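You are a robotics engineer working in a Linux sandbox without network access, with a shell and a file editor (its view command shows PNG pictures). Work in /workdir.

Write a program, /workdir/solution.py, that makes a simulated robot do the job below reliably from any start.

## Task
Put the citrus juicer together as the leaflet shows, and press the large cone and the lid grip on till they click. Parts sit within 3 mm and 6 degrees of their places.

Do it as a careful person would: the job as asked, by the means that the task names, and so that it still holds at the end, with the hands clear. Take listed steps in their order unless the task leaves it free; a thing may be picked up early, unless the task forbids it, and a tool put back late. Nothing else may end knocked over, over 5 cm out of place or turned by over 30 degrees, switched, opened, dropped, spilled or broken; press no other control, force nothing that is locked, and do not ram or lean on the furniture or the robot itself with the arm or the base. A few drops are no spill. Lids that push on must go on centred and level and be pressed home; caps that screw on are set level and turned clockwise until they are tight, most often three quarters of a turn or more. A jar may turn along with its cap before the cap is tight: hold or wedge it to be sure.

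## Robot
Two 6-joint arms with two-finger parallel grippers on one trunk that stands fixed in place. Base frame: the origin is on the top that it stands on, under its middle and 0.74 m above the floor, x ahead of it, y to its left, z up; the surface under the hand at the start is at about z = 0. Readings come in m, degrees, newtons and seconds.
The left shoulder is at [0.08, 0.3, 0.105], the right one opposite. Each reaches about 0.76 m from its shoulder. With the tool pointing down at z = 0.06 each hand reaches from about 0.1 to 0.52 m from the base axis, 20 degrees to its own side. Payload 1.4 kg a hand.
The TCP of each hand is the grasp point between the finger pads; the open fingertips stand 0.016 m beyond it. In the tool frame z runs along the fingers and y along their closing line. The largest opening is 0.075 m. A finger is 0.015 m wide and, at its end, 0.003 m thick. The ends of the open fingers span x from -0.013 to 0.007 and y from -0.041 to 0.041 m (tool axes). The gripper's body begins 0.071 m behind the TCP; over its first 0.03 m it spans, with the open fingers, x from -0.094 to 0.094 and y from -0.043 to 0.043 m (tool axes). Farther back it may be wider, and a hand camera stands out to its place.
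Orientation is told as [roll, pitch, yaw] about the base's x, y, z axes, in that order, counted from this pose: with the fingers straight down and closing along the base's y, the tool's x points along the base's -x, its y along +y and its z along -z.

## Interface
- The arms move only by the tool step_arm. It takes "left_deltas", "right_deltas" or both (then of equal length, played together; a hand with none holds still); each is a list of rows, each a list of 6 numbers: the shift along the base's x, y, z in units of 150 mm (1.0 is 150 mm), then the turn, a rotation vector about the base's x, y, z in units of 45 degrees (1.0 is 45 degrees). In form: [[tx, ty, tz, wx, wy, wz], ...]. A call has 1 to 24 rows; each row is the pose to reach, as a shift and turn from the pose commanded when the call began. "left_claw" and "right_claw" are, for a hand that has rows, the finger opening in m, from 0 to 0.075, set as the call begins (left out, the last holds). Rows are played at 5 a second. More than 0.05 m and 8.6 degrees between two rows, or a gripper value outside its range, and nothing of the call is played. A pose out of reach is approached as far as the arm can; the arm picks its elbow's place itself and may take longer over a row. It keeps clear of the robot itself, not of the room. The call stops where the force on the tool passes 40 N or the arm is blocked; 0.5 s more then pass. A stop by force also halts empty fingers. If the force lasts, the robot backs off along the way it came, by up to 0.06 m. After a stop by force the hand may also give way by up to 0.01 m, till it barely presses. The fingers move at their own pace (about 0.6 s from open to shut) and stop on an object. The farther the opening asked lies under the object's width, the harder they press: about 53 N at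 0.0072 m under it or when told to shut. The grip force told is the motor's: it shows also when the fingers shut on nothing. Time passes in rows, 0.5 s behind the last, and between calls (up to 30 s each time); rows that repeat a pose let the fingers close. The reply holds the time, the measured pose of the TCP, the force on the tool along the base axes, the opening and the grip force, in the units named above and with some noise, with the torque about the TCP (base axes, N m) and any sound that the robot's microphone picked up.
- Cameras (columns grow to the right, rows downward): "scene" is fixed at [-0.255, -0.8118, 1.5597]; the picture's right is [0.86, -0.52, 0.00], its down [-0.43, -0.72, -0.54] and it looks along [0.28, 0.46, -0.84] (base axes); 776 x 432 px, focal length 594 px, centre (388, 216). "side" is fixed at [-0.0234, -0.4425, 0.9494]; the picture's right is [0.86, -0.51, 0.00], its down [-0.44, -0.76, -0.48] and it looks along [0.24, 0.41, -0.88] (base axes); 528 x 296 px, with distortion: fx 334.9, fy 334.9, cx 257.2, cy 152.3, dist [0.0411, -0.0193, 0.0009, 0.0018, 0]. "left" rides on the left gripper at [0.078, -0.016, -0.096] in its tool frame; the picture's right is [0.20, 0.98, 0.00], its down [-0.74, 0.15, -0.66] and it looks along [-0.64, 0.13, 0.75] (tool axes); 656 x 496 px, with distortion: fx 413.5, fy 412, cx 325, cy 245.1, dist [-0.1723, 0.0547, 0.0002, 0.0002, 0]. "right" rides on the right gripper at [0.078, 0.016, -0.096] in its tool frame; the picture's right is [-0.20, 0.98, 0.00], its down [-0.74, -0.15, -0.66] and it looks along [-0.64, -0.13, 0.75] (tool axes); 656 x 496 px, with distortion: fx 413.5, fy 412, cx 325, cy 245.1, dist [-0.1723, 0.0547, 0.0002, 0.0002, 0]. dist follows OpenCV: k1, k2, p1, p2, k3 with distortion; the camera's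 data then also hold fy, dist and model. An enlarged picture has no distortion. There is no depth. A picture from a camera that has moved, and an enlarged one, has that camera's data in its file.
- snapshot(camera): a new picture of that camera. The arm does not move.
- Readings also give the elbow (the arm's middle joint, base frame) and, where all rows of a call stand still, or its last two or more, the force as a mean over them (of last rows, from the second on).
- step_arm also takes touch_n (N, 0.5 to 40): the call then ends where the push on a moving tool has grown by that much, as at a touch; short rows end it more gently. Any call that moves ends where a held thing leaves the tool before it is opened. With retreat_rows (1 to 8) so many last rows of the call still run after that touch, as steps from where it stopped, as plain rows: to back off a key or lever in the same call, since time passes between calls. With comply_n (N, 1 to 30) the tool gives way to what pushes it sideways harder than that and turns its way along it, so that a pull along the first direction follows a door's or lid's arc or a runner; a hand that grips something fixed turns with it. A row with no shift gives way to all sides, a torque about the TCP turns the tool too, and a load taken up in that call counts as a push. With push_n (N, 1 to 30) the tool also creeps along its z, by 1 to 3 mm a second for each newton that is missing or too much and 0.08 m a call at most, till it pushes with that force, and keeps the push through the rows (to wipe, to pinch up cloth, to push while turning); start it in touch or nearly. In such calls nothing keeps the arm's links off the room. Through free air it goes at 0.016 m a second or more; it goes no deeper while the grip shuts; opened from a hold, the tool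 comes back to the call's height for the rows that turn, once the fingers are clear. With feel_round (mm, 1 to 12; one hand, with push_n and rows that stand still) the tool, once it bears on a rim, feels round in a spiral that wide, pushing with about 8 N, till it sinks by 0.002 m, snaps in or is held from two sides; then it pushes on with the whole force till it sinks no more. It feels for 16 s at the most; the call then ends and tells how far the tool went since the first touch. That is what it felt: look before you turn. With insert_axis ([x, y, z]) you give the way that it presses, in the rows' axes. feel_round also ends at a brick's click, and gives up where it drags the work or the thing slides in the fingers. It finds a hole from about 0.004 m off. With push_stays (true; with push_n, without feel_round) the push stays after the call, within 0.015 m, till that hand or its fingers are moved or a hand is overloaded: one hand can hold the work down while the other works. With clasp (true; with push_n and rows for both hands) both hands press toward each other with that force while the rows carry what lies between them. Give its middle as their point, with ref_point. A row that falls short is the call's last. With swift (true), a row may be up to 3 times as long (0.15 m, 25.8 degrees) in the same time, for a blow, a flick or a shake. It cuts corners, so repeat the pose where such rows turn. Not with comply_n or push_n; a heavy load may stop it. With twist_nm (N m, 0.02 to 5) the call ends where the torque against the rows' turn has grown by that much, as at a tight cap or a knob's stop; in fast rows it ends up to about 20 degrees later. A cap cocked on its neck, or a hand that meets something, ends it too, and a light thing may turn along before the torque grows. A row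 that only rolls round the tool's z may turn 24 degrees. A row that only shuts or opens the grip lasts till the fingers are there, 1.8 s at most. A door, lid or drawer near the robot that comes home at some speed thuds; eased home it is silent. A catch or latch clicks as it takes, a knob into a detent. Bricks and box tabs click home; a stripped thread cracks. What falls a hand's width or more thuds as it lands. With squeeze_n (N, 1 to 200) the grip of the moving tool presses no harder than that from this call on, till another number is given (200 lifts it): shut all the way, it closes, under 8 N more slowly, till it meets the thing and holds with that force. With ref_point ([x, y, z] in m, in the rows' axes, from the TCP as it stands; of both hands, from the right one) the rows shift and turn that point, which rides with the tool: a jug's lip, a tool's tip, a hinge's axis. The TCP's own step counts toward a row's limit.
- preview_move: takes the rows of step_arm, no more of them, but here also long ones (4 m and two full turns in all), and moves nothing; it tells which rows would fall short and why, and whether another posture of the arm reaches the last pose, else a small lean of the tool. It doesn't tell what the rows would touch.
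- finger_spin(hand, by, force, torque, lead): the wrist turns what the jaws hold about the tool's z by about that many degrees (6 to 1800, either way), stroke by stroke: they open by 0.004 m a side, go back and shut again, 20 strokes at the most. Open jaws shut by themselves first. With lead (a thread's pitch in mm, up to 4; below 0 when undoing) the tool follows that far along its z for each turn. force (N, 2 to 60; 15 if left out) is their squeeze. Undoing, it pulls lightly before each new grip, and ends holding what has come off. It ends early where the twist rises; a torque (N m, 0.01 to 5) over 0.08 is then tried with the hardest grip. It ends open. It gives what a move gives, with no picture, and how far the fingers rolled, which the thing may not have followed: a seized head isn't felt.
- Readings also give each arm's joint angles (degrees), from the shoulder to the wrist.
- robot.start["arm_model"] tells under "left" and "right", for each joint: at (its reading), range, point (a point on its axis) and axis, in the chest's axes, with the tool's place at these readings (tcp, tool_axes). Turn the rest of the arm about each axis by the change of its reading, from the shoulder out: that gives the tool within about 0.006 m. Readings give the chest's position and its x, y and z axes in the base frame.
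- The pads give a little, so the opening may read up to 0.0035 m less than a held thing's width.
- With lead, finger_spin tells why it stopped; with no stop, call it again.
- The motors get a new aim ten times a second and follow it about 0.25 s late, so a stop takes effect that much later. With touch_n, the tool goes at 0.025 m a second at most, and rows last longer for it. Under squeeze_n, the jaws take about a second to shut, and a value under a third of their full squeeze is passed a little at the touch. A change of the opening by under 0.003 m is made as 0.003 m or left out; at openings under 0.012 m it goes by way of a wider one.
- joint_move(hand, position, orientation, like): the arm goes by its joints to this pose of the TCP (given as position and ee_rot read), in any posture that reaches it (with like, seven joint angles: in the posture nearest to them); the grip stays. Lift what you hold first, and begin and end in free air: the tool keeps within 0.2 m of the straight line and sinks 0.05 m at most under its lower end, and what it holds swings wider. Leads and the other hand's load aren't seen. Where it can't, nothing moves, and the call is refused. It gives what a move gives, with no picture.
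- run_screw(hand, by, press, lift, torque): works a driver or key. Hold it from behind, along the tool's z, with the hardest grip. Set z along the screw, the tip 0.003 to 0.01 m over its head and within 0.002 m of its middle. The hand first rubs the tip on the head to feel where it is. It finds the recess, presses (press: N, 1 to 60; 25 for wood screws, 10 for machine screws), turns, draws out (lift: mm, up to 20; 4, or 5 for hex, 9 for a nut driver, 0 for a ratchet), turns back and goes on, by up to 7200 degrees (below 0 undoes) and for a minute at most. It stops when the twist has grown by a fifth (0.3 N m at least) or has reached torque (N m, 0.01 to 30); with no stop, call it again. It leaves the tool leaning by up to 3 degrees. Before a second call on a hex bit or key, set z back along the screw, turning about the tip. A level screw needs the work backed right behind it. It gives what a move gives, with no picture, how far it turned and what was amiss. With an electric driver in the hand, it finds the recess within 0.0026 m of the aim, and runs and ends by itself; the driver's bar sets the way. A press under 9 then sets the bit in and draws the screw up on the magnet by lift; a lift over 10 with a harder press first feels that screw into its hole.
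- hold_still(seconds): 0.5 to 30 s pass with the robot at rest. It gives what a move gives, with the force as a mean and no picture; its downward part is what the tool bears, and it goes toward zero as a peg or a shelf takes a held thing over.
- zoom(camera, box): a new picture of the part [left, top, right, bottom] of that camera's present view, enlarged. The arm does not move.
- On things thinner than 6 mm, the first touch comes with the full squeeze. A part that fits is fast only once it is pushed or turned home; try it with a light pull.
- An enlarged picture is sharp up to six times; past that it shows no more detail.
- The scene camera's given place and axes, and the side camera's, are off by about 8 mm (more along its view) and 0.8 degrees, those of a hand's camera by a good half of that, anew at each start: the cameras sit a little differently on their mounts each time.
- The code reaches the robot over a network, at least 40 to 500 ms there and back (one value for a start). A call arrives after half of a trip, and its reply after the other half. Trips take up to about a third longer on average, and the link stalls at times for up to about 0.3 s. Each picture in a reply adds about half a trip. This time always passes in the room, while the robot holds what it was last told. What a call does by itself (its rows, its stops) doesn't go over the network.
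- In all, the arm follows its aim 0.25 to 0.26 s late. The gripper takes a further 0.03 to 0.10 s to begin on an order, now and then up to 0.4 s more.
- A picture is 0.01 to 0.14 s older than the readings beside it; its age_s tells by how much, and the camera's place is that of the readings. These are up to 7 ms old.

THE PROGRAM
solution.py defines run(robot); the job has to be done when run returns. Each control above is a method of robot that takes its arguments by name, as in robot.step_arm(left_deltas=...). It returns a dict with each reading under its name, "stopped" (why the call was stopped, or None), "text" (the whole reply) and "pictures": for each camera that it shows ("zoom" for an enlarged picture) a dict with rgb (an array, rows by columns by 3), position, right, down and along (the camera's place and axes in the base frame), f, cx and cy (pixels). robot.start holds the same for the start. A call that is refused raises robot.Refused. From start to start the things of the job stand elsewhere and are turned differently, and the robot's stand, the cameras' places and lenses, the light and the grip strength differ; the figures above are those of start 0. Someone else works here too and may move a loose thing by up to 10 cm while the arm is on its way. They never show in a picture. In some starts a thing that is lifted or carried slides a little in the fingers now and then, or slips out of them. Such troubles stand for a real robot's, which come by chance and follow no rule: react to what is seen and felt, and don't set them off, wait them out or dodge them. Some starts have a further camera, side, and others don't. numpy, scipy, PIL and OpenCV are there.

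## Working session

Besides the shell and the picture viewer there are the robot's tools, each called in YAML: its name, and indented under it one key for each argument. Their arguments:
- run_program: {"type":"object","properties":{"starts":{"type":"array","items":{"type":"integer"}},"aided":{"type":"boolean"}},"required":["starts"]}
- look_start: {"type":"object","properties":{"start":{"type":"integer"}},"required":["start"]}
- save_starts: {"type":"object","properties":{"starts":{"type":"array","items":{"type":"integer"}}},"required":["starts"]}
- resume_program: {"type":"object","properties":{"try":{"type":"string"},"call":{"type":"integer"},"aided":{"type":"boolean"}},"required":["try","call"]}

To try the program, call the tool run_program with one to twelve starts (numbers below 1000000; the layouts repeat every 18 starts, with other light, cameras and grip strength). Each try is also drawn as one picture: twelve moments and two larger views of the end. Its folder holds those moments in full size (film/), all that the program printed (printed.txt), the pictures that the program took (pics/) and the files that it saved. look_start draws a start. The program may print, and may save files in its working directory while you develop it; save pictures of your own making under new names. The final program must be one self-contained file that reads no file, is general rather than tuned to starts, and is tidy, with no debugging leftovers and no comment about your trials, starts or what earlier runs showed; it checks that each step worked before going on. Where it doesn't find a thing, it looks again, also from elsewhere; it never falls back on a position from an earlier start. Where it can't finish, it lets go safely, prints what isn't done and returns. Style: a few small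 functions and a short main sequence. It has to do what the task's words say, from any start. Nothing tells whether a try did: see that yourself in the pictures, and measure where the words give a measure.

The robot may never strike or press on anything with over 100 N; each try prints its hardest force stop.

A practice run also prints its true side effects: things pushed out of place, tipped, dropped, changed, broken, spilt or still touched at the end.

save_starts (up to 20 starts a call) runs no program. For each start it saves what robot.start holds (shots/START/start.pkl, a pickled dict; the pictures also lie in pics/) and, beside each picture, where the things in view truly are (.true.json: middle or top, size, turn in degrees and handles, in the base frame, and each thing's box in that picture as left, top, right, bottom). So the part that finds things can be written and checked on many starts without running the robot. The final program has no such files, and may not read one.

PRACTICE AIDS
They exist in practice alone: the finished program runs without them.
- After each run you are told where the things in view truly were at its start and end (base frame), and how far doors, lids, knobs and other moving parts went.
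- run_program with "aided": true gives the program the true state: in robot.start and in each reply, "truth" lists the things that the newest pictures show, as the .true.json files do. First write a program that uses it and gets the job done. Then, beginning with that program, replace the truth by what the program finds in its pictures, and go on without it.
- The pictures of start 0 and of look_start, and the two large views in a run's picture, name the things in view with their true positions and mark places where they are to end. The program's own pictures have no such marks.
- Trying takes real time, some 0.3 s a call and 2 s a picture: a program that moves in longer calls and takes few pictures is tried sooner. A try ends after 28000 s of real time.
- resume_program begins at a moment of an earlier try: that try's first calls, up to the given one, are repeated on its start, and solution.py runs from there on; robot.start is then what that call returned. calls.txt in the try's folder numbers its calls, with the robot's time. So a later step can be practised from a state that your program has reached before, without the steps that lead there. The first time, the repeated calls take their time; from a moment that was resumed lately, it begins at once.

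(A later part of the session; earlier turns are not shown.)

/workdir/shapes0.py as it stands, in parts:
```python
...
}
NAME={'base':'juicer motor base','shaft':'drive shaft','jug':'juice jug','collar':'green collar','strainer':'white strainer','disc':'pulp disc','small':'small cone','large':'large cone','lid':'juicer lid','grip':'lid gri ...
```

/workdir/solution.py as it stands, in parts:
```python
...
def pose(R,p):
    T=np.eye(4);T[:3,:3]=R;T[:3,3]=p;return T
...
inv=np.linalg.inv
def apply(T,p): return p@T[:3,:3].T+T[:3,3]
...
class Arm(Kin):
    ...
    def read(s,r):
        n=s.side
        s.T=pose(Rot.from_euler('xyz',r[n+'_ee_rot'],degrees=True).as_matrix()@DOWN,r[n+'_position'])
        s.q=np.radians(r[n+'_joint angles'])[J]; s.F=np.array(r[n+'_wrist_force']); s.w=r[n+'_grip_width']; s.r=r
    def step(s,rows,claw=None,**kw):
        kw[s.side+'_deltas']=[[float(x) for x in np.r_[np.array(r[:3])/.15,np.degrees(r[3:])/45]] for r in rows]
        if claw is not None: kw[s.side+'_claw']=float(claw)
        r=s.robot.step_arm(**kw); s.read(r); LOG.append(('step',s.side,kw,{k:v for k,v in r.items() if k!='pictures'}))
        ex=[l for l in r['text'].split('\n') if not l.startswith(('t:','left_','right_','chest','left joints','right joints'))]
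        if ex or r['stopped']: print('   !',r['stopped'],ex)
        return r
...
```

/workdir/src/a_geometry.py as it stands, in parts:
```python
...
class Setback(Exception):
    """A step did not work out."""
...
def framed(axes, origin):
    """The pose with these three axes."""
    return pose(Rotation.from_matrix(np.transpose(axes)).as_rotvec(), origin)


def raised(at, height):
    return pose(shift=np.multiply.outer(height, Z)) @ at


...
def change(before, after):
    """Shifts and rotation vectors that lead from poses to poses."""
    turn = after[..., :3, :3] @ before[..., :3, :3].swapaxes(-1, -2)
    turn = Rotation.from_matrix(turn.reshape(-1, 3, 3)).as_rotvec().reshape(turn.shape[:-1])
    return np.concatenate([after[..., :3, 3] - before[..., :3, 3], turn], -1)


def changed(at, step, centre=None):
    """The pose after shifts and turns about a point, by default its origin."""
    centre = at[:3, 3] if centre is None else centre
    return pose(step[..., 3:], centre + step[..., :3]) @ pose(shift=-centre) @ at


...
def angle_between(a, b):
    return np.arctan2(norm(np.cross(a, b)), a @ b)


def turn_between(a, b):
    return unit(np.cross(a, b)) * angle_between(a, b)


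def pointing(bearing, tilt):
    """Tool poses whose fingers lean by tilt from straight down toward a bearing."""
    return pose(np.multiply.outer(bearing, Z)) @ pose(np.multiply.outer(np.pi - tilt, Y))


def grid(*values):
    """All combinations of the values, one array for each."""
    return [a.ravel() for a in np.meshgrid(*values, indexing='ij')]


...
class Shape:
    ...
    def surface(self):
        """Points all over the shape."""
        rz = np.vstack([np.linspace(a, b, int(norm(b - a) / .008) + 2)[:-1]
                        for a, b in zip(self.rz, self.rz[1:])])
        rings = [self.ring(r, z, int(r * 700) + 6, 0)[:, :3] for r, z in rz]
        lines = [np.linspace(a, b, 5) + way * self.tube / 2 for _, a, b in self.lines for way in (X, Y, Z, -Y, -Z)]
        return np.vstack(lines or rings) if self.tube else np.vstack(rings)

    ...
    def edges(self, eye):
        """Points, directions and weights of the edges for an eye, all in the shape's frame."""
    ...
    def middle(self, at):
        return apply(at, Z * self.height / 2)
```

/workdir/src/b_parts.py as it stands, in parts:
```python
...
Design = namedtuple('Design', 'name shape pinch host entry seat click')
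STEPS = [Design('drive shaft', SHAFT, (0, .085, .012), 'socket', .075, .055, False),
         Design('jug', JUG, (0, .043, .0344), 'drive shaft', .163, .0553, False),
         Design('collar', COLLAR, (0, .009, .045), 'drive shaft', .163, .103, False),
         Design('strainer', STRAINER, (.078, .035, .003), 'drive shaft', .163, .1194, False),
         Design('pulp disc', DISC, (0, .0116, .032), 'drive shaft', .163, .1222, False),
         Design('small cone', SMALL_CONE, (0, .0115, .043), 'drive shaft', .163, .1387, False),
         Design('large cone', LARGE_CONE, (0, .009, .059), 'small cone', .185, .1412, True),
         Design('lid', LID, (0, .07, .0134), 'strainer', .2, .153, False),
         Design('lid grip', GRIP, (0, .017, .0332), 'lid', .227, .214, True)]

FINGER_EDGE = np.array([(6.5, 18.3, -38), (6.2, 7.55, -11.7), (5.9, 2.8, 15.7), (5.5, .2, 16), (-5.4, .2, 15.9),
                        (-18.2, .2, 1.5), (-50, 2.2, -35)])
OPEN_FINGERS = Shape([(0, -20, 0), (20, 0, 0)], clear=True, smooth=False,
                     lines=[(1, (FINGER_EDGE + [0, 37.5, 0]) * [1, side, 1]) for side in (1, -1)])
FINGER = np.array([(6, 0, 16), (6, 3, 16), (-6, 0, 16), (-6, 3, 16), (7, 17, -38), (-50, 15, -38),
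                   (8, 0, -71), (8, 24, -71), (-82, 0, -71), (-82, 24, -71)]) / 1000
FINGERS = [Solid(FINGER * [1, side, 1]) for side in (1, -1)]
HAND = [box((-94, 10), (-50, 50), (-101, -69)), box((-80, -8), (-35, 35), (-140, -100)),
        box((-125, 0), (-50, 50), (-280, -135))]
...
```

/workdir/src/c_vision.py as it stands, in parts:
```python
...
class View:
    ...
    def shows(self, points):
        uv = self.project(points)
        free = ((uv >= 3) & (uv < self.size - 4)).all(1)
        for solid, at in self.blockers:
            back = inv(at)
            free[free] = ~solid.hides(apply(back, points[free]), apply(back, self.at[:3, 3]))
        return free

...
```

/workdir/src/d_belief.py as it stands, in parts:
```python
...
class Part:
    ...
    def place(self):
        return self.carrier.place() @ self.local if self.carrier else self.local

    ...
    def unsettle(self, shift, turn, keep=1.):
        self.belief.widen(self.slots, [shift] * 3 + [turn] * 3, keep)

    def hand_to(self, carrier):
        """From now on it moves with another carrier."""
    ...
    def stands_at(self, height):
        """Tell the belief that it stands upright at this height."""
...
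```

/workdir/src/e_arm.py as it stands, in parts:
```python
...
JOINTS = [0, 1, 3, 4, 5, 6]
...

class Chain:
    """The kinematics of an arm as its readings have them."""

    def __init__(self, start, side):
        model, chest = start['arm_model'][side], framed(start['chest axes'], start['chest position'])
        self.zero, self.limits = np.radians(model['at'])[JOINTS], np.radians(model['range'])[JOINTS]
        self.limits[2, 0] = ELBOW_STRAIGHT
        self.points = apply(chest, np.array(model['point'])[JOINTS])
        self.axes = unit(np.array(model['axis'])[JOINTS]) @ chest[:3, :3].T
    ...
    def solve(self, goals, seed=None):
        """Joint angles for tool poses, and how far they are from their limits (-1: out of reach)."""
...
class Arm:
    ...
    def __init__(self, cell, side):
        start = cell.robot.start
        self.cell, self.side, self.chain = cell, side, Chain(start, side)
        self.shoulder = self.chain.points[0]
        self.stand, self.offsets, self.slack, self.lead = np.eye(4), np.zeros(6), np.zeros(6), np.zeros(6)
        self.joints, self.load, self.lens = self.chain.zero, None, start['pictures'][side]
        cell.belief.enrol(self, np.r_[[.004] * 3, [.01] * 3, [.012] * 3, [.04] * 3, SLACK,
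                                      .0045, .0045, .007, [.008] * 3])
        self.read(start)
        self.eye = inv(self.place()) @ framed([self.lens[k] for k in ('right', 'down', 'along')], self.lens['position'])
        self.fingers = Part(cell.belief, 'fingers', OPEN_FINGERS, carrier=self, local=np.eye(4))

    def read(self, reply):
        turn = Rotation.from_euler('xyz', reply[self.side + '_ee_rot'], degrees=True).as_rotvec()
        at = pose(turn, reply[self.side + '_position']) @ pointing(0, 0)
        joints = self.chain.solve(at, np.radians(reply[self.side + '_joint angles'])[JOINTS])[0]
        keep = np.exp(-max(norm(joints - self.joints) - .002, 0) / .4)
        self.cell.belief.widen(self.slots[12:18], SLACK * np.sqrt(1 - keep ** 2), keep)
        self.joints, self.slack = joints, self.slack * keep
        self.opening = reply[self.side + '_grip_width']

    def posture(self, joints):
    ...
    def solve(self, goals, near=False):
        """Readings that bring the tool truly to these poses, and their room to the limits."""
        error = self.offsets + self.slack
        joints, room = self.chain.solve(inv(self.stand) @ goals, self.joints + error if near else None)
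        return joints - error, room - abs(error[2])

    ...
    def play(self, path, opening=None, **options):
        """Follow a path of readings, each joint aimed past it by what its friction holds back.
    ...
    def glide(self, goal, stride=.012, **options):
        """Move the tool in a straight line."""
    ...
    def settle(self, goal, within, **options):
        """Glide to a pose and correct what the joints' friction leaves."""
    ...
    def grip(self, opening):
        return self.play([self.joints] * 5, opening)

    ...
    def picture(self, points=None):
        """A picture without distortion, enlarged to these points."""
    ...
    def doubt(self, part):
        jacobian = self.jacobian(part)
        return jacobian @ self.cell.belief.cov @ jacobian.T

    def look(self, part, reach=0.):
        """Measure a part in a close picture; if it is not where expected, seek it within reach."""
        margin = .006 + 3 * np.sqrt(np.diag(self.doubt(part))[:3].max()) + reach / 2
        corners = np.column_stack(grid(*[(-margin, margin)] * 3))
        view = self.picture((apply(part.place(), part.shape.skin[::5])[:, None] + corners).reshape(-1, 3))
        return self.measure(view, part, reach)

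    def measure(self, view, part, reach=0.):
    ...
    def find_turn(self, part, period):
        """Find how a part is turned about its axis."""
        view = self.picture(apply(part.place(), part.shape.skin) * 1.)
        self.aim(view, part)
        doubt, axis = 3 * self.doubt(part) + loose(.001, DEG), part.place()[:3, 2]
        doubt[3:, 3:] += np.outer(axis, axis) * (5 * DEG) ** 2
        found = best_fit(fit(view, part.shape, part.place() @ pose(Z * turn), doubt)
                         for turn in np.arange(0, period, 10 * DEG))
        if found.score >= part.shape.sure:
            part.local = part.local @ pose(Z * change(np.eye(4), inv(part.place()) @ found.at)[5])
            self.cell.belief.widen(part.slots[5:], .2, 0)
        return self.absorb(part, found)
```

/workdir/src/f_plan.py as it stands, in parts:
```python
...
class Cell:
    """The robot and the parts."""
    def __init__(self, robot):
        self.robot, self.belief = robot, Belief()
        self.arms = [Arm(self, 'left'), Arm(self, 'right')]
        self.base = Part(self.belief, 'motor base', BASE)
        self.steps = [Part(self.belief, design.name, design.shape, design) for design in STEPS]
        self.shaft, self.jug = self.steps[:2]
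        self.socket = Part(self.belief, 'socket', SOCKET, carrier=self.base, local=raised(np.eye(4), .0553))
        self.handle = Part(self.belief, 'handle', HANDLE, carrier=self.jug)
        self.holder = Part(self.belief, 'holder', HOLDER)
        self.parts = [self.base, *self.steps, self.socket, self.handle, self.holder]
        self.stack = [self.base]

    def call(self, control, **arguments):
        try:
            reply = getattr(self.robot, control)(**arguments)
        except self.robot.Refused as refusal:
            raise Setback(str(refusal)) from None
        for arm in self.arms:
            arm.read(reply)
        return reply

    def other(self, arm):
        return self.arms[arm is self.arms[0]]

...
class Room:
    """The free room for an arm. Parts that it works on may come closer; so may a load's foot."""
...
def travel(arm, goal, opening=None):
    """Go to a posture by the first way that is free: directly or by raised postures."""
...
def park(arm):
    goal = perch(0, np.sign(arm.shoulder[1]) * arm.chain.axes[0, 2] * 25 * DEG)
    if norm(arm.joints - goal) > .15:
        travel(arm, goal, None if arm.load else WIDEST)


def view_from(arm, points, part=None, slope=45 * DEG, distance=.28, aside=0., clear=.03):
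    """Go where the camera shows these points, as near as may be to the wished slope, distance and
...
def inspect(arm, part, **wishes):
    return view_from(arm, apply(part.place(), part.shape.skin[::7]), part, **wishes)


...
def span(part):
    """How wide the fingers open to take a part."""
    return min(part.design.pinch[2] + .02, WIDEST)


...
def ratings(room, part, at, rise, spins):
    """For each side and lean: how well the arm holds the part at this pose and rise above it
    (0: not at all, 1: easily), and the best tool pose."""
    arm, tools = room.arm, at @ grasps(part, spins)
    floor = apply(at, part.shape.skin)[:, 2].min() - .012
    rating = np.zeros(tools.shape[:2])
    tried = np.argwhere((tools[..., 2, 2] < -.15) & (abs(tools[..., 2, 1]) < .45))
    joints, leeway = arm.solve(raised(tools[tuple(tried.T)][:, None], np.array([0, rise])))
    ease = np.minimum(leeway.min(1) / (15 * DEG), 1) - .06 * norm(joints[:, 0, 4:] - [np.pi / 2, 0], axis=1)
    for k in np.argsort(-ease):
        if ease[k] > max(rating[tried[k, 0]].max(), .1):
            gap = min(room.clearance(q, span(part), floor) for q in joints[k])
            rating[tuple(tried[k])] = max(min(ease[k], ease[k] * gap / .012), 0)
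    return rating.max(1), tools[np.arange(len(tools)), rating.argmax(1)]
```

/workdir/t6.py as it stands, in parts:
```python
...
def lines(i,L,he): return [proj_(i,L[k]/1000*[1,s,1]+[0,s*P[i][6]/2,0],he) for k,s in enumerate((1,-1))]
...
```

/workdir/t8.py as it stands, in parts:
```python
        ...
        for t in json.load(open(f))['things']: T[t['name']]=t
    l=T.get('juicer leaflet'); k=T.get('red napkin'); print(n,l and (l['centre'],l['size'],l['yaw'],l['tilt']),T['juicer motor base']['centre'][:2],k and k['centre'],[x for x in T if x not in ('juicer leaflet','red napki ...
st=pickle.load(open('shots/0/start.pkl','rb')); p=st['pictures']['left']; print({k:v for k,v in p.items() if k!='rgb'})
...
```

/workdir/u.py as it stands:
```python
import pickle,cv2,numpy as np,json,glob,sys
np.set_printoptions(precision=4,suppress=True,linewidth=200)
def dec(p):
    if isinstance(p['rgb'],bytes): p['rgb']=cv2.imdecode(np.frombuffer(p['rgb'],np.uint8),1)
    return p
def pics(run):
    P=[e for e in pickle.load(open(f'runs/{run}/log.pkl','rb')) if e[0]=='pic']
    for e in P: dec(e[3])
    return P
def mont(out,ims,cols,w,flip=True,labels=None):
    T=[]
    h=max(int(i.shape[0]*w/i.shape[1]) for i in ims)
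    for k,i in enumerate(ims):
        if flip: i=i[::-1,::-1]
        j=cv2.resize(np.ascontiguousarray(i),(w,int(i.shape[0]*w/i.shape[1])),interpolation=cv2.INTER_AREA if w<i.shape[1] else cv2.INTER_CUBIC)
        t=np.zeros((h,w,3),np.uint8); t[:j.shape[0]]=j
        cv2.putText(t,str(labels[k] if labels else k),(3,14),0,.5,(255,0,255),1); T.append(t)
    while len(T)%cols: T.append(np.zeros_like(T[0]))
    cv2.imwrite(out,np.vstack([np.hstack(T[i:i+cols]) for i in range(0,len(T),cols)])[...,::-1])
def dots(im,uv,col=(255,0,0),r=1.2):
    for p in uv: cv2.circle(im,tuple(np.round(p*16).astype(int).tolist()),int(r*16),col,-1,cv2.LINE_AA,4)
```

View /workdir/v/a.png

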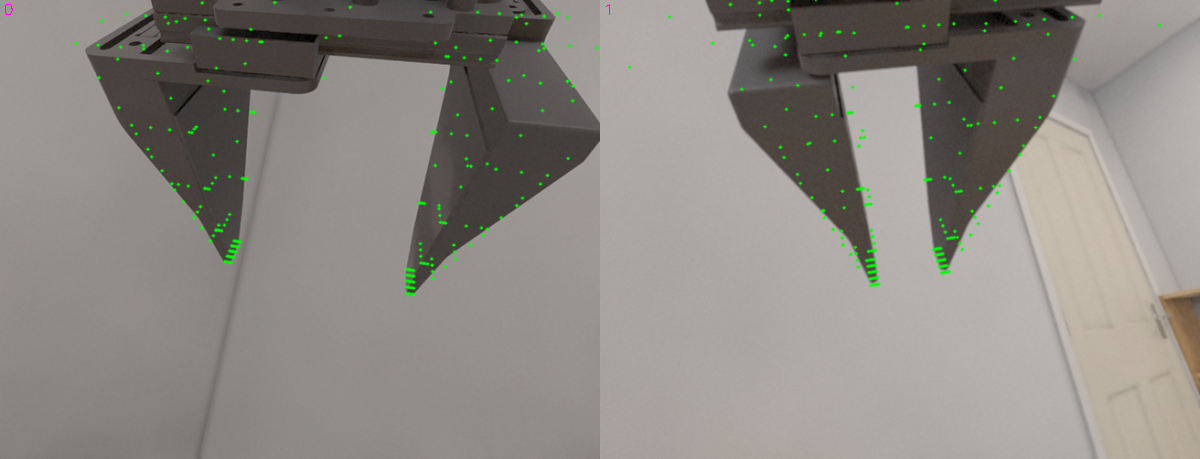

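```bash
cd /workdir/src; python - <<'E'
s=open('b_parts.py').read()
s=s.replace("""(7, 17, -38), (-50, 15, -38),
                   (8, 0, -71), (8, 24, -71), (-82, 0, -71), (-82, 24, -71)])""","""(9, 26, -52), (-50, 15, -38),
                   (9, 0, -71), (9, 27, -71), (-82, 0, -71), (-82, 27, -71)])""").replace("(-101, -69)","(-101, -66)")
open('b_parts.py','w').write(s)
E
cat > g_search.py <<'E'
# ---------------------------------------------------------------- finding the parts

def scan(arm, wanted):
    """Take a wide picture, measure the known parts in it and seek the wanted ones."""
    cell, view = arm.cell, arm.picture()
    for part in sorted([cell.base, *cell.steps], key=lambda p: not p.known):
        if part in wanted and not part.known:
            detect(arm, view, part)
        elif part.known and part not in cell.stack[1:]:
            arm.aim(view, part)
            if view.shows(apply(part.place(), part.shape.skin[::7])).mean() > .6:
                arm.measure(view, part)


def spot(x, y):
    return np.column_stack(grid([x - .1, x, x + .1], [y - .1, y, y + .1], [.02]))


def survey(cell):
    """Raise the hands, find where each camera sits on its hand, and find all parts."""
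    for arm in cell.arms:
        arm.glide(pose(shift=arm.place()[:3, 3] * [1, 1, 0] + .2 * Z) @ pointing(0, 22 * DEG), .02)
        arm.look(arm.fingers)
    for arm in cell.arms:
        park(arm)
        arm.look(arm.fingers)
    for arm in cell.arms:
        side = np.sign(arm.shoulder[1])
        for x, y in ((.38, .38), (.36, .2), (.3, .0)):
            if view_from(arm, spot(x, side * y), slope=55 * DEG, distance=.38, clear=.1):
                scan(arm, [cell.base, *cell.steps])
        for aside in (-30 * DEG, 30 * DEG):
            inspect(arm, cell.base, slope=(50 + aside / DEG / 2) * DEG, aside=aside)
            arm.look(cell.base)
            scan(arm, [cell.base, *cell.steps])
        arm.find_turn(cell.socket, 60 * DEG)
        park(arm)
    cell.holder.local = pose(shift=cell.shaft.place()[:3, 3])
    cell.handle.local = np.eye(4)
    arm = cell.arms[0]
    inspect(arm, cell.jug)
    arm.look(cell.jug)
    arm.find_turn(cell.handle, 2 * np.pi)
    inspect(arm, cell.shaft)
    arm.look(cell.shaft)
    arm.find_turn(cell.shaft, 60 * DEG)


E
cat > h_job.py <<'E'
# ---------------------------------------------------------------- the job

def spins(part):
    return np.arange(0, 360, 15) * DEG if not part.shape.keyed else np.arange(30, 360, 60) * DEG


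def seat(cell, part):
    """The pose at which a part belongs."""
    base = cell.socket.place() if part is cell.shaft else cell.base.place()
    return pose(shift=cell.base.place()[:3, 3] - base[:3, 3]) @ base @ pose(shift=part.design.seat * Z)


def pick_rise(part):
    return part.shape.height - part.design.pinch[1] + .025


def place_rise(part):
    return part.design.entry - part.design.seat + .015


def plan(cell, part):
    """The arm, and its tool poses to take a part and to seat it."""
    options = []
    for arm in cell.arms:
        takes = ratings(Room(arm, [part], alone=True), part, part.place(), pick_rise(part), spins(part))
        seats = ratings(Room(arm, cell.stack, [part], True), part, seat(cell, part), place_rise(part), spins(part))
        rating = np.minimum(takes[0], seats[0]) + .2 * takes[0] * seats[0]
        k = rating.argmax()
        options.append((rating[k], arm, takes[1][k], seats[1][k]))
    return max(options, key=lambda option: option[0])


def pick(arm, part, tool):
    """Take a part with the tool at this pose."""
    grasp = inv(part.place()) @ tool
    travel(arm, arm.solve(raised(tool, pick_rise(part)))[0], span(part))
    if not arm.look(part, .03):
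        raise Setback(f'the {part.name} is not where it was')
    arm.settle(raised(part.place() @ grasp, pick_rise(part) - .012), .002)
    arm.look(part)
    arm.glide(raised(part.place() @ grasp, .006), touch_n=12)
    arm.look(part)
    arm.settle(part.place() @ grasp, .0012, touch_n=10)
    arm.grip(0)
    if abs(arm.opening + .001 - part.design.pinch[2]) > .004:
        raise Setback(f'the fingers missed the {part.name}')
    part.hand_to(arm)
    arm.load = part
    part.unsettle(.002, 2 * DEG)
    arm.glide(raised(arm.place(), pick_rise(part)))
    arm.look(part, .01)


def over_seat(cell, part, tool, height):
    """The tool pose, near this one, that holds the part on its host's axis at a height over the base."""
    host, base, at = cell.host(part).place(), cell.base.place(), tool @ part.local
    axis = base[:3, 2]
    point = host[:3, 3] + host[:3, 2] * (height - (host[:3, 3] - base[:3, 3]) @ axis)
    at = changed(at, np.r_[point - at[:3, 3], turn_between(at[:3, 2], axis)])
    if part.shape.keyed:
        at = at @ pose(Z * ((change(at, host)[3:] @ axis + 30 * DEG) % (60 * DEG) - 30 * DEG))
    return at @ inv(part.local)


def height_of(cell, part):
    return (inv(cell.base.place()) @ part.place())[2, 3]


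def watch(cell, arm, part):
    for eye in (cell.other(arm), arm):
        for thing in (cell.base, cell.host(part), part):
            eye.look(thing)


def insert(cell, arm, part, tool):
    design = part.design
    travel(arm, arm.solve(over_seat(cell, part, tool, design.entry + .015))[0])
    points = np.vstack([apply(p.place(), p.shape.skin[::len(p.shape.skin) // 60]) for p in (part, cell.host(part), cell.base)])
    view_from(cell.other(arm), points, part, slope=25 * DEG, distance=.3)
    watch(cell, arm, part)
    arm.settle(over_seat(cell, part, arm.place(), design.entry + .006), .001)
    watch(cell, arm, part)
    arm.settle(over_seat(cell, part, arm.place(), design.entry + .004), .0007)
    height = design.entry - .006
    while True:
        stop = arm.glide(over_seat(cell, part, arm.place(), height), .004, touch_n=8)
        if stop or height < design.seat - .008:
            break
        height = max(height - .02, design.seat - .009)
    watch(cell, arm, part)
    if design.click:
        arm.play([arm.joints] * 15, push_n=25, insert_axis=[0, 0, -1])
        watch(cell, arm, part)
    part.hand_to(cell.base)
    arm.load = None
    cell.stack.append(part)
    arm.grip(span(part))
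    part.unsettle(.002, 2 * DEG)
    arm.glide(raised(arm.place(), max(pick_rise(part), .185 - design.seat - design.pinch[1])))
    watch(cell, arm, part)


def run(robot):
    cell = Cell(robot)
    survey(cell)
    for part in cell.steps:
        rating, arm, take, put = plan(cell, part)
        park(cell.other(arm))
        pick(arm, part, take)
        insert(cell, arm, part, put)
    for arm in cell.arms:
        park(arm)
E
cat > ../devfoot.py <<'E'


# ======== development only
import pickle, time, traceback
LOG = []; TRUTH = {}; OUT = []
TNAME = {'motor base': 'juicer motor base', 'drive shaft': 'drive shaft', 'jug': 'juice jug', 'collar': 'green collar', 'strainer': 'white strainer', 'pulp disc': 'pulp disc', 'small cone': 'small cone', 'large cone': 'large cone', 'lid': 'juicer lid', 'lid grip': 'lid grip'}
def say(*a): OUT.append(' '.join(str(x) for x in a))
def mm(v): return np.round(np.asarray(v) * 1e3, 1)
def dg(v): return np.round(np.asarray(v) / DEG, 1)
def truepose(t):
    at = pose(Z * t['yaw'] * DEG, t['centre'])
    return at @ pose(shift=[-.019 * ('jug' in t['name']), 0, -t['size'][2] / 2])
def wrap(owner, name, after=None, before=None):
    get = globals().get if owner is None else lambda n: getattr(owner, n)
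    old = get(name)
    if old is None: return
    def new(*a, **k):
        if before: before(*a, **k)
        r = old(*a, **k)
        if after: after(r, *a, **k)
        return r
    if owner is None: globals()[name] = new
    else: setattr(owner, name, new)
NCALL = [0]; NOW = [0]; PIC = [None, -1]
def _call(r, cell, control, **k):
    NCALL[0] += 1; NOW[0] = r.get('t', NOW[0])
    for t in r.get('truth') or []: TRUTH[t['name']] = dict(t, call=NCALL[0])
    LOG.append(('call', NCALL[0], control, k, {n: v for n, v in r.items() if n != 'pictures'}))
    if control != 'zoom':
        ex = [l for l in r['text'].split('\n') if l and not l.startswith(('t:', 'left_', 'right_', 'chest', 'left joints', 'right joints', 'truth'))]
        side = 'left' if 'left_deltas' in k or k.get('hand') == 'left' else 'right'; arm = cell.arms[side == 'right']
        rel = ''
        if arm.load and cell.base.known and norm((arm.load.place() - cell.base.place())[:2, 3]) < .03:
            l = inv(cell.base.place()) @ arm.load.place(); rel = f'load {mm(l[:3,3])} {dg(l[:2,2])}'
        say(f"#{NCALL[0]} t{NOW[0]:.0f} {side[0]} n{len(k.get(side+'_deltas',[]))}", {n: v for n, v in k.items() if 'deltas' not in n} or '', mm(arm.place()[:3, 3]), 'F', r[side + '_wrist_force'], 'w', mm(arm.opening), rel, r['stopped'] or '', ex or '')
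wrap(Cell, 'call', _call)
def _picture(v, arm, *a):
    PIC[:] = v, PIC[1] + 1
    LOG.append(('pic', PIC[1], arm.side, dict(jpg=cv2.imencode('.jpg', v.rgb, [cv2.IMWRITE_JPEG_QUALITY, 92, cv2.IMWRITE_JPEG_SAMPLING_FACTOR, cv2.IMWRITE_JPEG_SAMPLING_FACTOR_444])[1].tobytes(), at=v.at, f=v.f, centre=v.centre, call=NCALL[0], tool=arm.place(), opening=arm.opening, joints=arm.joints, truth={n: t for n, t in TRUTH.items() if n in TNAME.values()})))
wrap(Arm, 'picture', _picture)
_absorb = Arm.absorb
def absorb(self, part, found):
    v = PIC[0]; guess = part.place(); doubt = self.doubt(part)
    uv = v.edges(part.shape, found.at)[0]
    LOG.append(('fit', PIC[1], part.name, dict(score=found.score, at=found.at, guess=guess, cam=v.at.copy(), uv=uv.astype(np.float32), cov=found.cov, doubt=doubt, carrier=getattr(part.carrier, 'side', getattr(part.carrier, 'name', None)),
        blockers=[(next((n for n, s in SHAPES.items() if s is b), None), at) for b, at in v.blockers])))
    inn = v.at[:3, :3].T @ (part.shape.middle(found.at) - part.middle())
    ok = _absorb(self, part, found); t = TRUTH.get(TNAME.get(part.name)); b = TRUTH.get('juicer motor base'); err = ''
    if t and t['call'] >= NCALL[0] - 3:
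        tm = np.array(t['centre']) - (pose(Z * t['yaw'] * DEG)[:3, 0] * .019 if 'jug' in t['name'] else 0)
        err = f"err {mm(part.middle() - tm)} tilt {dg(angle_between(part.place()[:3,2], Z))}/{t['tilt']}"
        if b and norm((tm - b['centre'])[:2]) < .03: err += f" true {mm(tm - b['centre'] + Z * (.0375 - part.shape.height / 2))}"
    if t and part.shape.keyed or part.name in ('socket', 'handle'):
        t = t or (b if part.name == 'socket' else TRUTH.get('juice jug'))
        if t: err += f" yaw {dg(np.arctan2(*part.place()[1::-1, 0]))}/{t['yaw']}"
    say(f"   p{PIC[1]} {self.side[0]} {part.name}: {'ok' if ok else 'NO'} {found.score:.2f} n{len(uv)} inn {mm(inn)} {dg(angle_between(found.at[:3,2], guess[:3,2]))} sd {mm(np.sqrt(np.diag(doubt)[:3].max()))}", err)
    return ok
Arm.absorb = absorb
SHAPES = {n: s for n, s in list(globals().items()) if isinstance(s, (Shape, Solid))} | {'F0': FINGERS[0], 'F1': FINGERS[1]} | {f'H{i}': h for i, h in enumerate(HAND)}
for _n in ('pick', 'insert', 'survey', 'park', 'set_down', 'seek', 'press', 'release', 'check'):
    wrap(None, _n, before=lambda *a, _n=_n, **k: say('==', _n, *[getattr(x, 'name', getattr(x, 'side', '')) for x in a], f'cpu {time.process_time():.0f}'))
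_init = Setback.__init__
def _setback(self, *a): say('!! SETBACK', *a); _init(self, *a)
Setback.__init__ = _setback
def _plan(r, cell, part): say('== plan', part.name, round(r[0], 2), r[1].side, 'tilts', dg(np.arccos(-r[2][2, 2])), dg(np.arccos(-r[3][2, 2])))
wrap(None, 'plan', _plan)
if 'detect' not in globals():
    def detect(arm, view, part):
        t = TRUTH.get(TNAME[part.name])
        if not t: return
        part.local = truepose(t); arm.aim(view, part)
        if view.shows(apply(part.place(), part.shape.skin[::7])).mean() < .6: part.local = None; return
        part.unsettle(.01, 4 * DEG, 0)
        if not arm.measure(view, part): part.local = None
        elif part.name == 'motor base': part.stands_at(0)
_run = run
def run(robot):
    np.set_printoptions(precision=4, suppress=True, linewidth=200)
    for t in robot.start.get('truth') or []: TRUTH[t['name']] = dict(t, call=0)
    LOG.append(('start', {k: v for k, v in robot.start.items() if k != 'pictures'}))
    try: _run(robot)
    except Exception: say(traceback.format_exc())
    finally:
        pickle.dump(LOG, open('log.pkl', 'wb')); open('out.txt', 'w').write('\n'.join(OUT))
        print('\n'.join(l for l in OUT if l.startswith(('!!', 'Trace')))[-900:]); print('calls', NCALL[0], 't', NOW[0], 'cpu', round(time.process_time()))
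E
cd ..; cat > mk.sh <<'E'
#!/bin/sh
# mk.sh [final]: build solution.py from src/
cd /workdir; cat src/[a-h]_*.py > solution.py; [ "$1" = final ] || cat devfoot.py $1 >> solution.py; python -m pyflakes solution.py 2>/dev/null | head; python -c "import ast;ast.parse(open('solution.py').read())"
E
chmod +x mk.sh; ./mk.sh; cat > show.py <<'E'
# show.py run cols width pics...  -> v/a.png with fits drawn
from u import *
def load(run): return pickle.load(open(glob.glob(f'runs/{run}*/log.pkl')[0],'rb'))
def rgb(p): return cv2.imdecode(np.frombuffer(p['jpg'],np.uint8),1)
if __name__=='__main__':
    L=load(sys.argv[1]); P={e[1]:e for e in L if e[0]=='pic'}; ims=[]; lab=[]
    for a in sys.argv[4:]:
        i=int(a.rstrip('r')); im=rgb(P[i][3]); im=(255*(im/max(np.percentile(im,99),60)).clip(0,1)**.7).astype(np.uint8); t=f'{i}{P[i][2][0]}'
        for e in L:
            if e[0]=='fit' and e[1]==i and a[-1]!='r': dots(im,e[3]['uv'].clip(-50,2000),(255,0,0),1.3); t+=f" {e[2][:5]} {e[3]['score']:.2f}"
        ims.append(im); lab.append(t)
    mont('v/a.png',ims,int(sys.argv[2]),int(sys.argv[3]),labels=lab)
E
cat > t10.py <<'E'
import pickle,numpy as np,json,glob,time
exec(open('solution.py').read())
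class Fake:
    class Refused(Exception): pass
    start=pickle.load(open('shots/0/start.pkl','rb'))
for n in (0,10,14,6):
  Fake.start=pickle.load(open(f'shots/{n}/start.pkl','rb'))
  c=Cell(Fake); T={}
  for f in glob.glob(f'shots/{n}/pics/*.true.json'):
    for t in json.load(open(f))['things']: T[t['name']]=t
  for p in [c.base]+c.steps: p.local=truepose(T[TNAME[p.name]])
  c.handle.local=np.eye(4); c.holder.local=c.shaft.place()
  OUT.clear(); t0=time.time()
  for p in c.steps:
    r=plan(c,p); p.carrier=c.base; p.local=pose(shift=Z*p.design.seat); c.stack.append(p)
  print(n,time.time()-t0); print('\n'.join(OUT))
E
python t10.py
```

```text
0 15.828327894210815
== plan drive shaft 1.17 left tilts 25.0 25.0
== plan jug 1.19 left tilts 35.0 35.0
== plan collar 1.19 right tilts 30.0 30.0
== plan strainer 1.19 right tilts 30.0 30.0
== plan pulp disc 1.19 left tilts 30.0 30.0
== plan small cone 1.19 right tilts 30.0 30.0
== plan large cone 1.19 left tilts 30.0 30.0
== plan lid 1.2 right tilts 50.0 50.0
== plan lid grip 1.19 right tilts 40.0 40.0
10 14.318310260772705
== plan drive shaft 1.16 right tilts 35.0 35.0
== plan jug 1.19 left tilts 40.0 40.0
== plan collar 1.19 right tilts 35.0 35.0
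== plan strainer 1.19 right tilts 35.0 35.0
== plan pulp disc 1.19 left tilts 35.0 35.0
== plan small cone 1.19 left tilts 35.0 35.0
== plan large cone 1.19 left tilts 35.0 35.0
== plan lid 1.19 right tilts 50.0 50.0
== plan lid grip 1.19 right tilts 45.0 45.0
14 15.864573240280151
== plan drive shaft 1.18 left tilts 20.0 20.0
== plan jug 1.19 left tilts 30.0 30.0
== plan collar 1.1 left tilts 45.0 45.0
== plan strainer 1.19 left tilts 30.0 30.0
== plan pulp disc 1.19 left tilts 25.0 25.0
== plan small cone 1.2 right tilts 45.0 45.0
== plan large cone 1.19 left tilts 25.0 25.0
== plan lid 1.19 right tilts 65.0 65.0
== plan lid grip 1.19 left tilts 45.0 45.0
6 16.49173617362976
== plan drive shaft 1.18 right tilts 50.0 50.0
== plan jug 1.19 left tilts 30.0 30.0
== plan collar 1.19 left tilts 25.0 25.0
== plan strainer 1.2 left tilts 30.0 30.0
== plan pulp disc 1.19 left tilts 25.0 25.0
== plan small cone 1.19 left tilts 25.0 25.0
== plan large cone 1.19 left tilts 30.0 30.0
== plan lid 1.19 left tilts 40.0 40.0
== plan lid grip 1.19 left tilts 40.0 40.0
```

run_program:
  starts: [12]
  aided: true

```text
start 12: the program ran to its end; ended at 3 s after 2 calls; force stops 0; side effects: none; picture: runs/008_start12/film.png
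truly, at the start (base frame, m): juicer motor base middle [0.337, -0.003, 0.038], turned -7.0 degrees; drive shaft middle [0.255, 0.16, 0.062], turned -90.0 degrees; juice jug middle [0.272, 0.327, 0.051], turned -145.0 degrees; green collar middle [0.33, 0.125, 0.015], turned -168.0 degrees; white strainer middle [0.297, -0.355, 0.028], turned -90.0 degrees; pulp disc middle [0.465, 0.19, 0.017], turned -90.0 degrees; small cone middle [0.151, -0.118, 0.023], turned -153.0 degrees; juicer lid middle [0.445, -0.21, 0.045], turned -90.0 degrees; large cone middle [0.484, 0.307, 0.037], turned 11.0 degrees; lid grip middle [0.325, -0.219, 0.019], turned -13.0 degrees; blue drying board middle [0.375, 0.28, 0.017], turned -90.0 degrees; blue drying board middle [0.375, -0.28, 0.004], turned -90.0 degrees; red napkin middle [0.308, -0.572, 0.021], its own corners [[0.313, -0.552, 0.001], [0.404, -0.596, 0.002], [0.371, -0.49, 0.001], [0.207, -0.534, 0.001]], 33% lying open; juicer leaflet middle [0.665, -0.027, 0.133], turned -88.0 degrees
truly, at the end (base frame, m): juicer motor base middle [0.337, -0.003, 0.038], turned -7.0 degrees; drive shaft middle [0.255, 0.16, 0.062], turned -90.0 degrees; juice jug middle [0.272, 0.327, 0.051], turned -145.0 degrees; green collar middle [0.33, 0.125, 0.015], turned -168.0 degrees; white strainer middle [0.297, -0.355, 0.028], turned -90.0 degrees; pulp disc middle [0.465, 0.19, 0.017], turned -90.0 degrees; small cone middle [0.151, -0.118, 0.023], turned -153.0 degrees; juicer lid middle [0.445, -0.21, 0.045], turned -90.0 degrees; large cone middle [0.484, 0.307, 0.037], turned 11.0 degrees; lid grip middle [0.325, -0.219, 0.019], turned -13.0 degrees; blue drying board middle [0.375, -0.28, 0.004], turned -90.0 degrees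; blue drying board middle [0.375, 0.28, 0.017], turned -90.0 degrees; red napkin middle [0.308, -0.572, 0.021], its own corners [[0.313, -0.552, 0.001], [0.404, -0.596, 0.002], [0.371, -0.49, 0.001], [0.207, -0.534, 0.001]], 33% lying open; juicer leaflet middle [0.665, -0.027, 0.133], turned -88.0 degrees
e "solution.py", line 931, in survey
    arm.look(arm.fingers)
    ~~~~~~~~^^^^^^^^^^^^^
  File "solution.py", line 684, in look
    view = self.picture((apply(part.place(), part.shape.skin[::5])[:, None] + corners).reshape(-1, 3))
  File "solution.py", line 1087, in new
    r = old(*a, **k)
  File "solution.py", line 660, in picture
    shot = self.cell.call('zoom', camera=self.side, box=[int(v) for v in (*low, *high)])['pictures']['zoom']
           ~~~~~~~~~~~~~~^^^^^^^^^^^^^^^^^^^^^^^^^^^^^^^^^^^^^^^^^^^^^^^^^^^^^^^^^^^^^^^
  File "solution.py", line 1087, in new
    r = old(*a, **k)
  File "solution.py", line 753, in call
    arm.read(reply)
    ~~~~~~~~^^^^^^^
  File "solution.py", line 555, in read
    turn = Rotation.from_euler('xyz', reply[self.side + '_ee_rot'], degrees=True).as_rotvec()
                                      ~~~~~^^^^^^^^^^^^^^^^^^^^^^^
KeyError: 'left_ee_rot'

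calls 1 t 2.5 cpu 1
```

```bash
cd /workdir/src; python - <<'E'
s=open('e_arm.py').read()
s=s.replace('''        self.eye = inv(self.place()) @ framed([self.lens[k] for k in ('right', 'down', 'along')], self.lens['position'])
''','''        self.eye = self.eye_as_read = inv(self.place()) @ camera_pose(self.lens)
''')
s=s.replace('''        joints = self.chain.solve(at, np.radians(reply[self.side + '_joint angles'])[JOINTS])[0]
        keep =''','''        self.note(at, np.radians(reply[self.side + '_joint angles'])[JOINTS])
        self.opening = reply[self.side + '_grip_width']

    def note(self, at, joints):
        """Take in a new reading of the tool's pose. The joints' slack changes as they move."""
        joints = self.chain.solve(at, joints)[0]
        keep =''').replace('''self.slack * keep
        self.opening = reply[self.side + '_grip_width']
''','''self.slack * keep
''')
s=s.replace('''['pictures']['zoom']
''','''['pictures']['zoom']
        self.note(camera_pose(shot) @ inv(self.eye_as_read), self.joints)
''')
s=s.replace('''class Chain:''','''def camera_pose(picture):
    return framed([picture[axis] for axis in ('right', 'down', 'along')], picture['position'])


class Chain:''')
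s=s.replace("apply(part.place(), part.shape.skin) * 1.","self.surround(part, .006)")
s=s.replace('''        margin = .006 + 3 * np.sqrt(np.diag(self.doubt(part))[:3].max()) + reach / 2
        corners = np.column_stack(grid(*[(-margin, margin)] * 3))
        view = self.picture((apply(part.place(), part.shape.skin[::5])[:, None] + corners).reshape(-1, 3))
        return self.measure(view, part, reach)
''','''        return self.measure(self.picture(self.surround(part, .004 + reach / 2)), part, reach)
''').replace('''    def look(self''','''    def surround(self, part, margin):
        """Points around all the room that a part may take up."""
        margin += 2.5 * np.sqrt(np.diag(self.doubt(part))[:3].max())
        ways = np.vstack([np.eye(3), -np.eye(3)]) * margin
        return (apply(part.place(), part.shape.hull.corners)[:, None] + ways).reshape(-1, 3)

    def look(self''').replace("self.surround(part, .006)","self.surround(part, .004)")
open('e_arm.py','w').write(s)
s=open('f_plan.py').read()
s=s.replace('''        for arm in self.arms:
            arm.read(reply)
''','''        if control != 'zoom':
            for arm in self.arms:
                arm.read(reply)
''')
s=s.replace("- .06 * norm(joints[:, 0, 4:] - [np.pi / 2, 0], axis=1)","- .06 * norm(joints[:, 0, 4:] - [np.pi / 2, 0], axis=1) \\\n        - .1 * joints[:, 0, 1].clip(0) ** 2")
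open('f_plan.py','w').write(s)
s=open('a_geometry.py').read()
s=s.replace("return np.vstack(lines or rings) if self.tube else np.vstack(rings)","return np.vstack(lines if self.tube else rings + lines[::5])")
open('a_geometry.py','w').write(s)
s=open('b_parts.py').read()
s=s.replace("(FINGER_EDGE + [0, 37.5, 0])","(FINGER_EDGE + [0, 37.5, 0])")
open('b_parts.py','w').write(s)
E
cd ..; ./mk.sh; wc -l src/*
```

```text
  201 src/a_geometry.py
   61 src/b_parts.py
  146 src/c_vision.py
   80 src/d_belief.py
  249 src/e_arm.py
  185 src/f_plan.py
   48 src/g_search.py
  112 src/h_job.py
 1082 total
```

run_program:
  starts: [12]
  aided: true

```text
start 12: the program ran to its end; ended at 526 s after 346 calls; force stops 0; side effects: none; picture: runs/009_start12/film.png
truly, at the start (base frame, m): juicer motor base middle [0.337, -0.003, 0.038], turned -7.0 degrees; drive shaft middle [0.255, 0.16, 0.062], turned -90.0 degrees; juice jug middle [0.272, 0.327, 0.051], turned -145.0 degrees; green collar middle [0.33, 0.125, 0.015], turned -168.0 degrees; white strainer middle [0.297, -0.355, 0.028], turned -90.0 degrees; pulp disc middle [0.465, 0.19, 0.017], turned -90.0 degrees; small cone middle [0.151, -0.118, 0.023], turned -153.0 degrees; juicer lid middle [0.445, -0.21, 0.045], turned -90.0 degrees; large cone middle [0.484, 0.307, 0.037], turned 11.0 degrees; lid grip middle [0.325, -0.219, 0.019], turned -13.0 degrees; blue drying board middle [0.375, 0.28, 0.017], turned -90.0 degrees; blue drying board middle [0.375, -0.28, 0.004], turned -90.0 degrees; red napkin middle [0.308, -0.572, 0.021], its own corners [[0.313, -0.552, 0.001], [0.404, -0.596, 0.002], [0.371, -0.49, 0.001], [0.207, -0.534, 0.001]], 33% lying open; juicer leaflet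 middle [0.665, -0.027, 0.133], turned -88.0 degrees
truly, at the end (base frame, m): juicer motor base middle [0.337, -0.003, 0.038], turned -7.0 degrees; drive shaft middle [0.338, -0.003, 0.109], turned -68.0 degrees; juice jug middle [0.32, -0.01, 0.098], turned -160.0 degrees; white strainer middle [0.299, -0.345, 0.028], turned -91.0 degrees; pulp disc middle [0.339, -0.003, 0.124], turned -132.0 degrees; small cone middle [0.233, -0.038, 0.017], turned 37.0 degrees; juicer lid middle [0.445, -0.21, 0.045], turned -90.0 degrees; large cone middle [0.484, 0.307, 0.037], turned 11.0 degrees; lid grip middle [0.325, -0.219, 0.019], turned -13.0 degrees; blue drying board middle [0.375, -0.28, 0.004], turned -90.0 degrees; red napkin middle [0.308, -0.572, 0.021], its own corners [[0.313, -0.552, 0.001], [0.404, -0.596, 0.002], [0.371, -0.49, 0.001], [0.207, -0.534, 0.001]], 33% lying open; blue drying board middle [0.375, 0.28, 0.017], turned -90.0 degrees
!! SETBACK stopped in row 8 (left hand): the held thing left the tool; the commanded pose is now the measured one
Traceback (most recent call last):
  File "solution.py", line 1163, in run
    try: _run(robot)
         ~~~~^^^^^^^
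  File "solution.py", line 1080, in run
    insert(cell, arm, part, put)
    ~~~~~~^^^^^^^^^^^^^^^^^^^^^^
  File "solution.py", line 1101, in new
    r = old(*a, **k)
  File "solution.py", line 1047, in insert
    travel(arm, arm.solve(over_seat(cell, part, tool, design.entry + .015))[0])
    ~~~~~~^^^^^^^^^^^^^^^^^^^^^^^^^^^^^^^^^^^^^^^^^^^^^^^^^^^^^^^^^^^^^^^^^^^^^
  File "solution.py", line 853, in travel
    raise Setback(stop)
<run_path>.Setback: stopped in row 8 (left hand): the held thing left the tool; the commanded pose is now the measured one

calls 346 t 525.6 cpu 53
```

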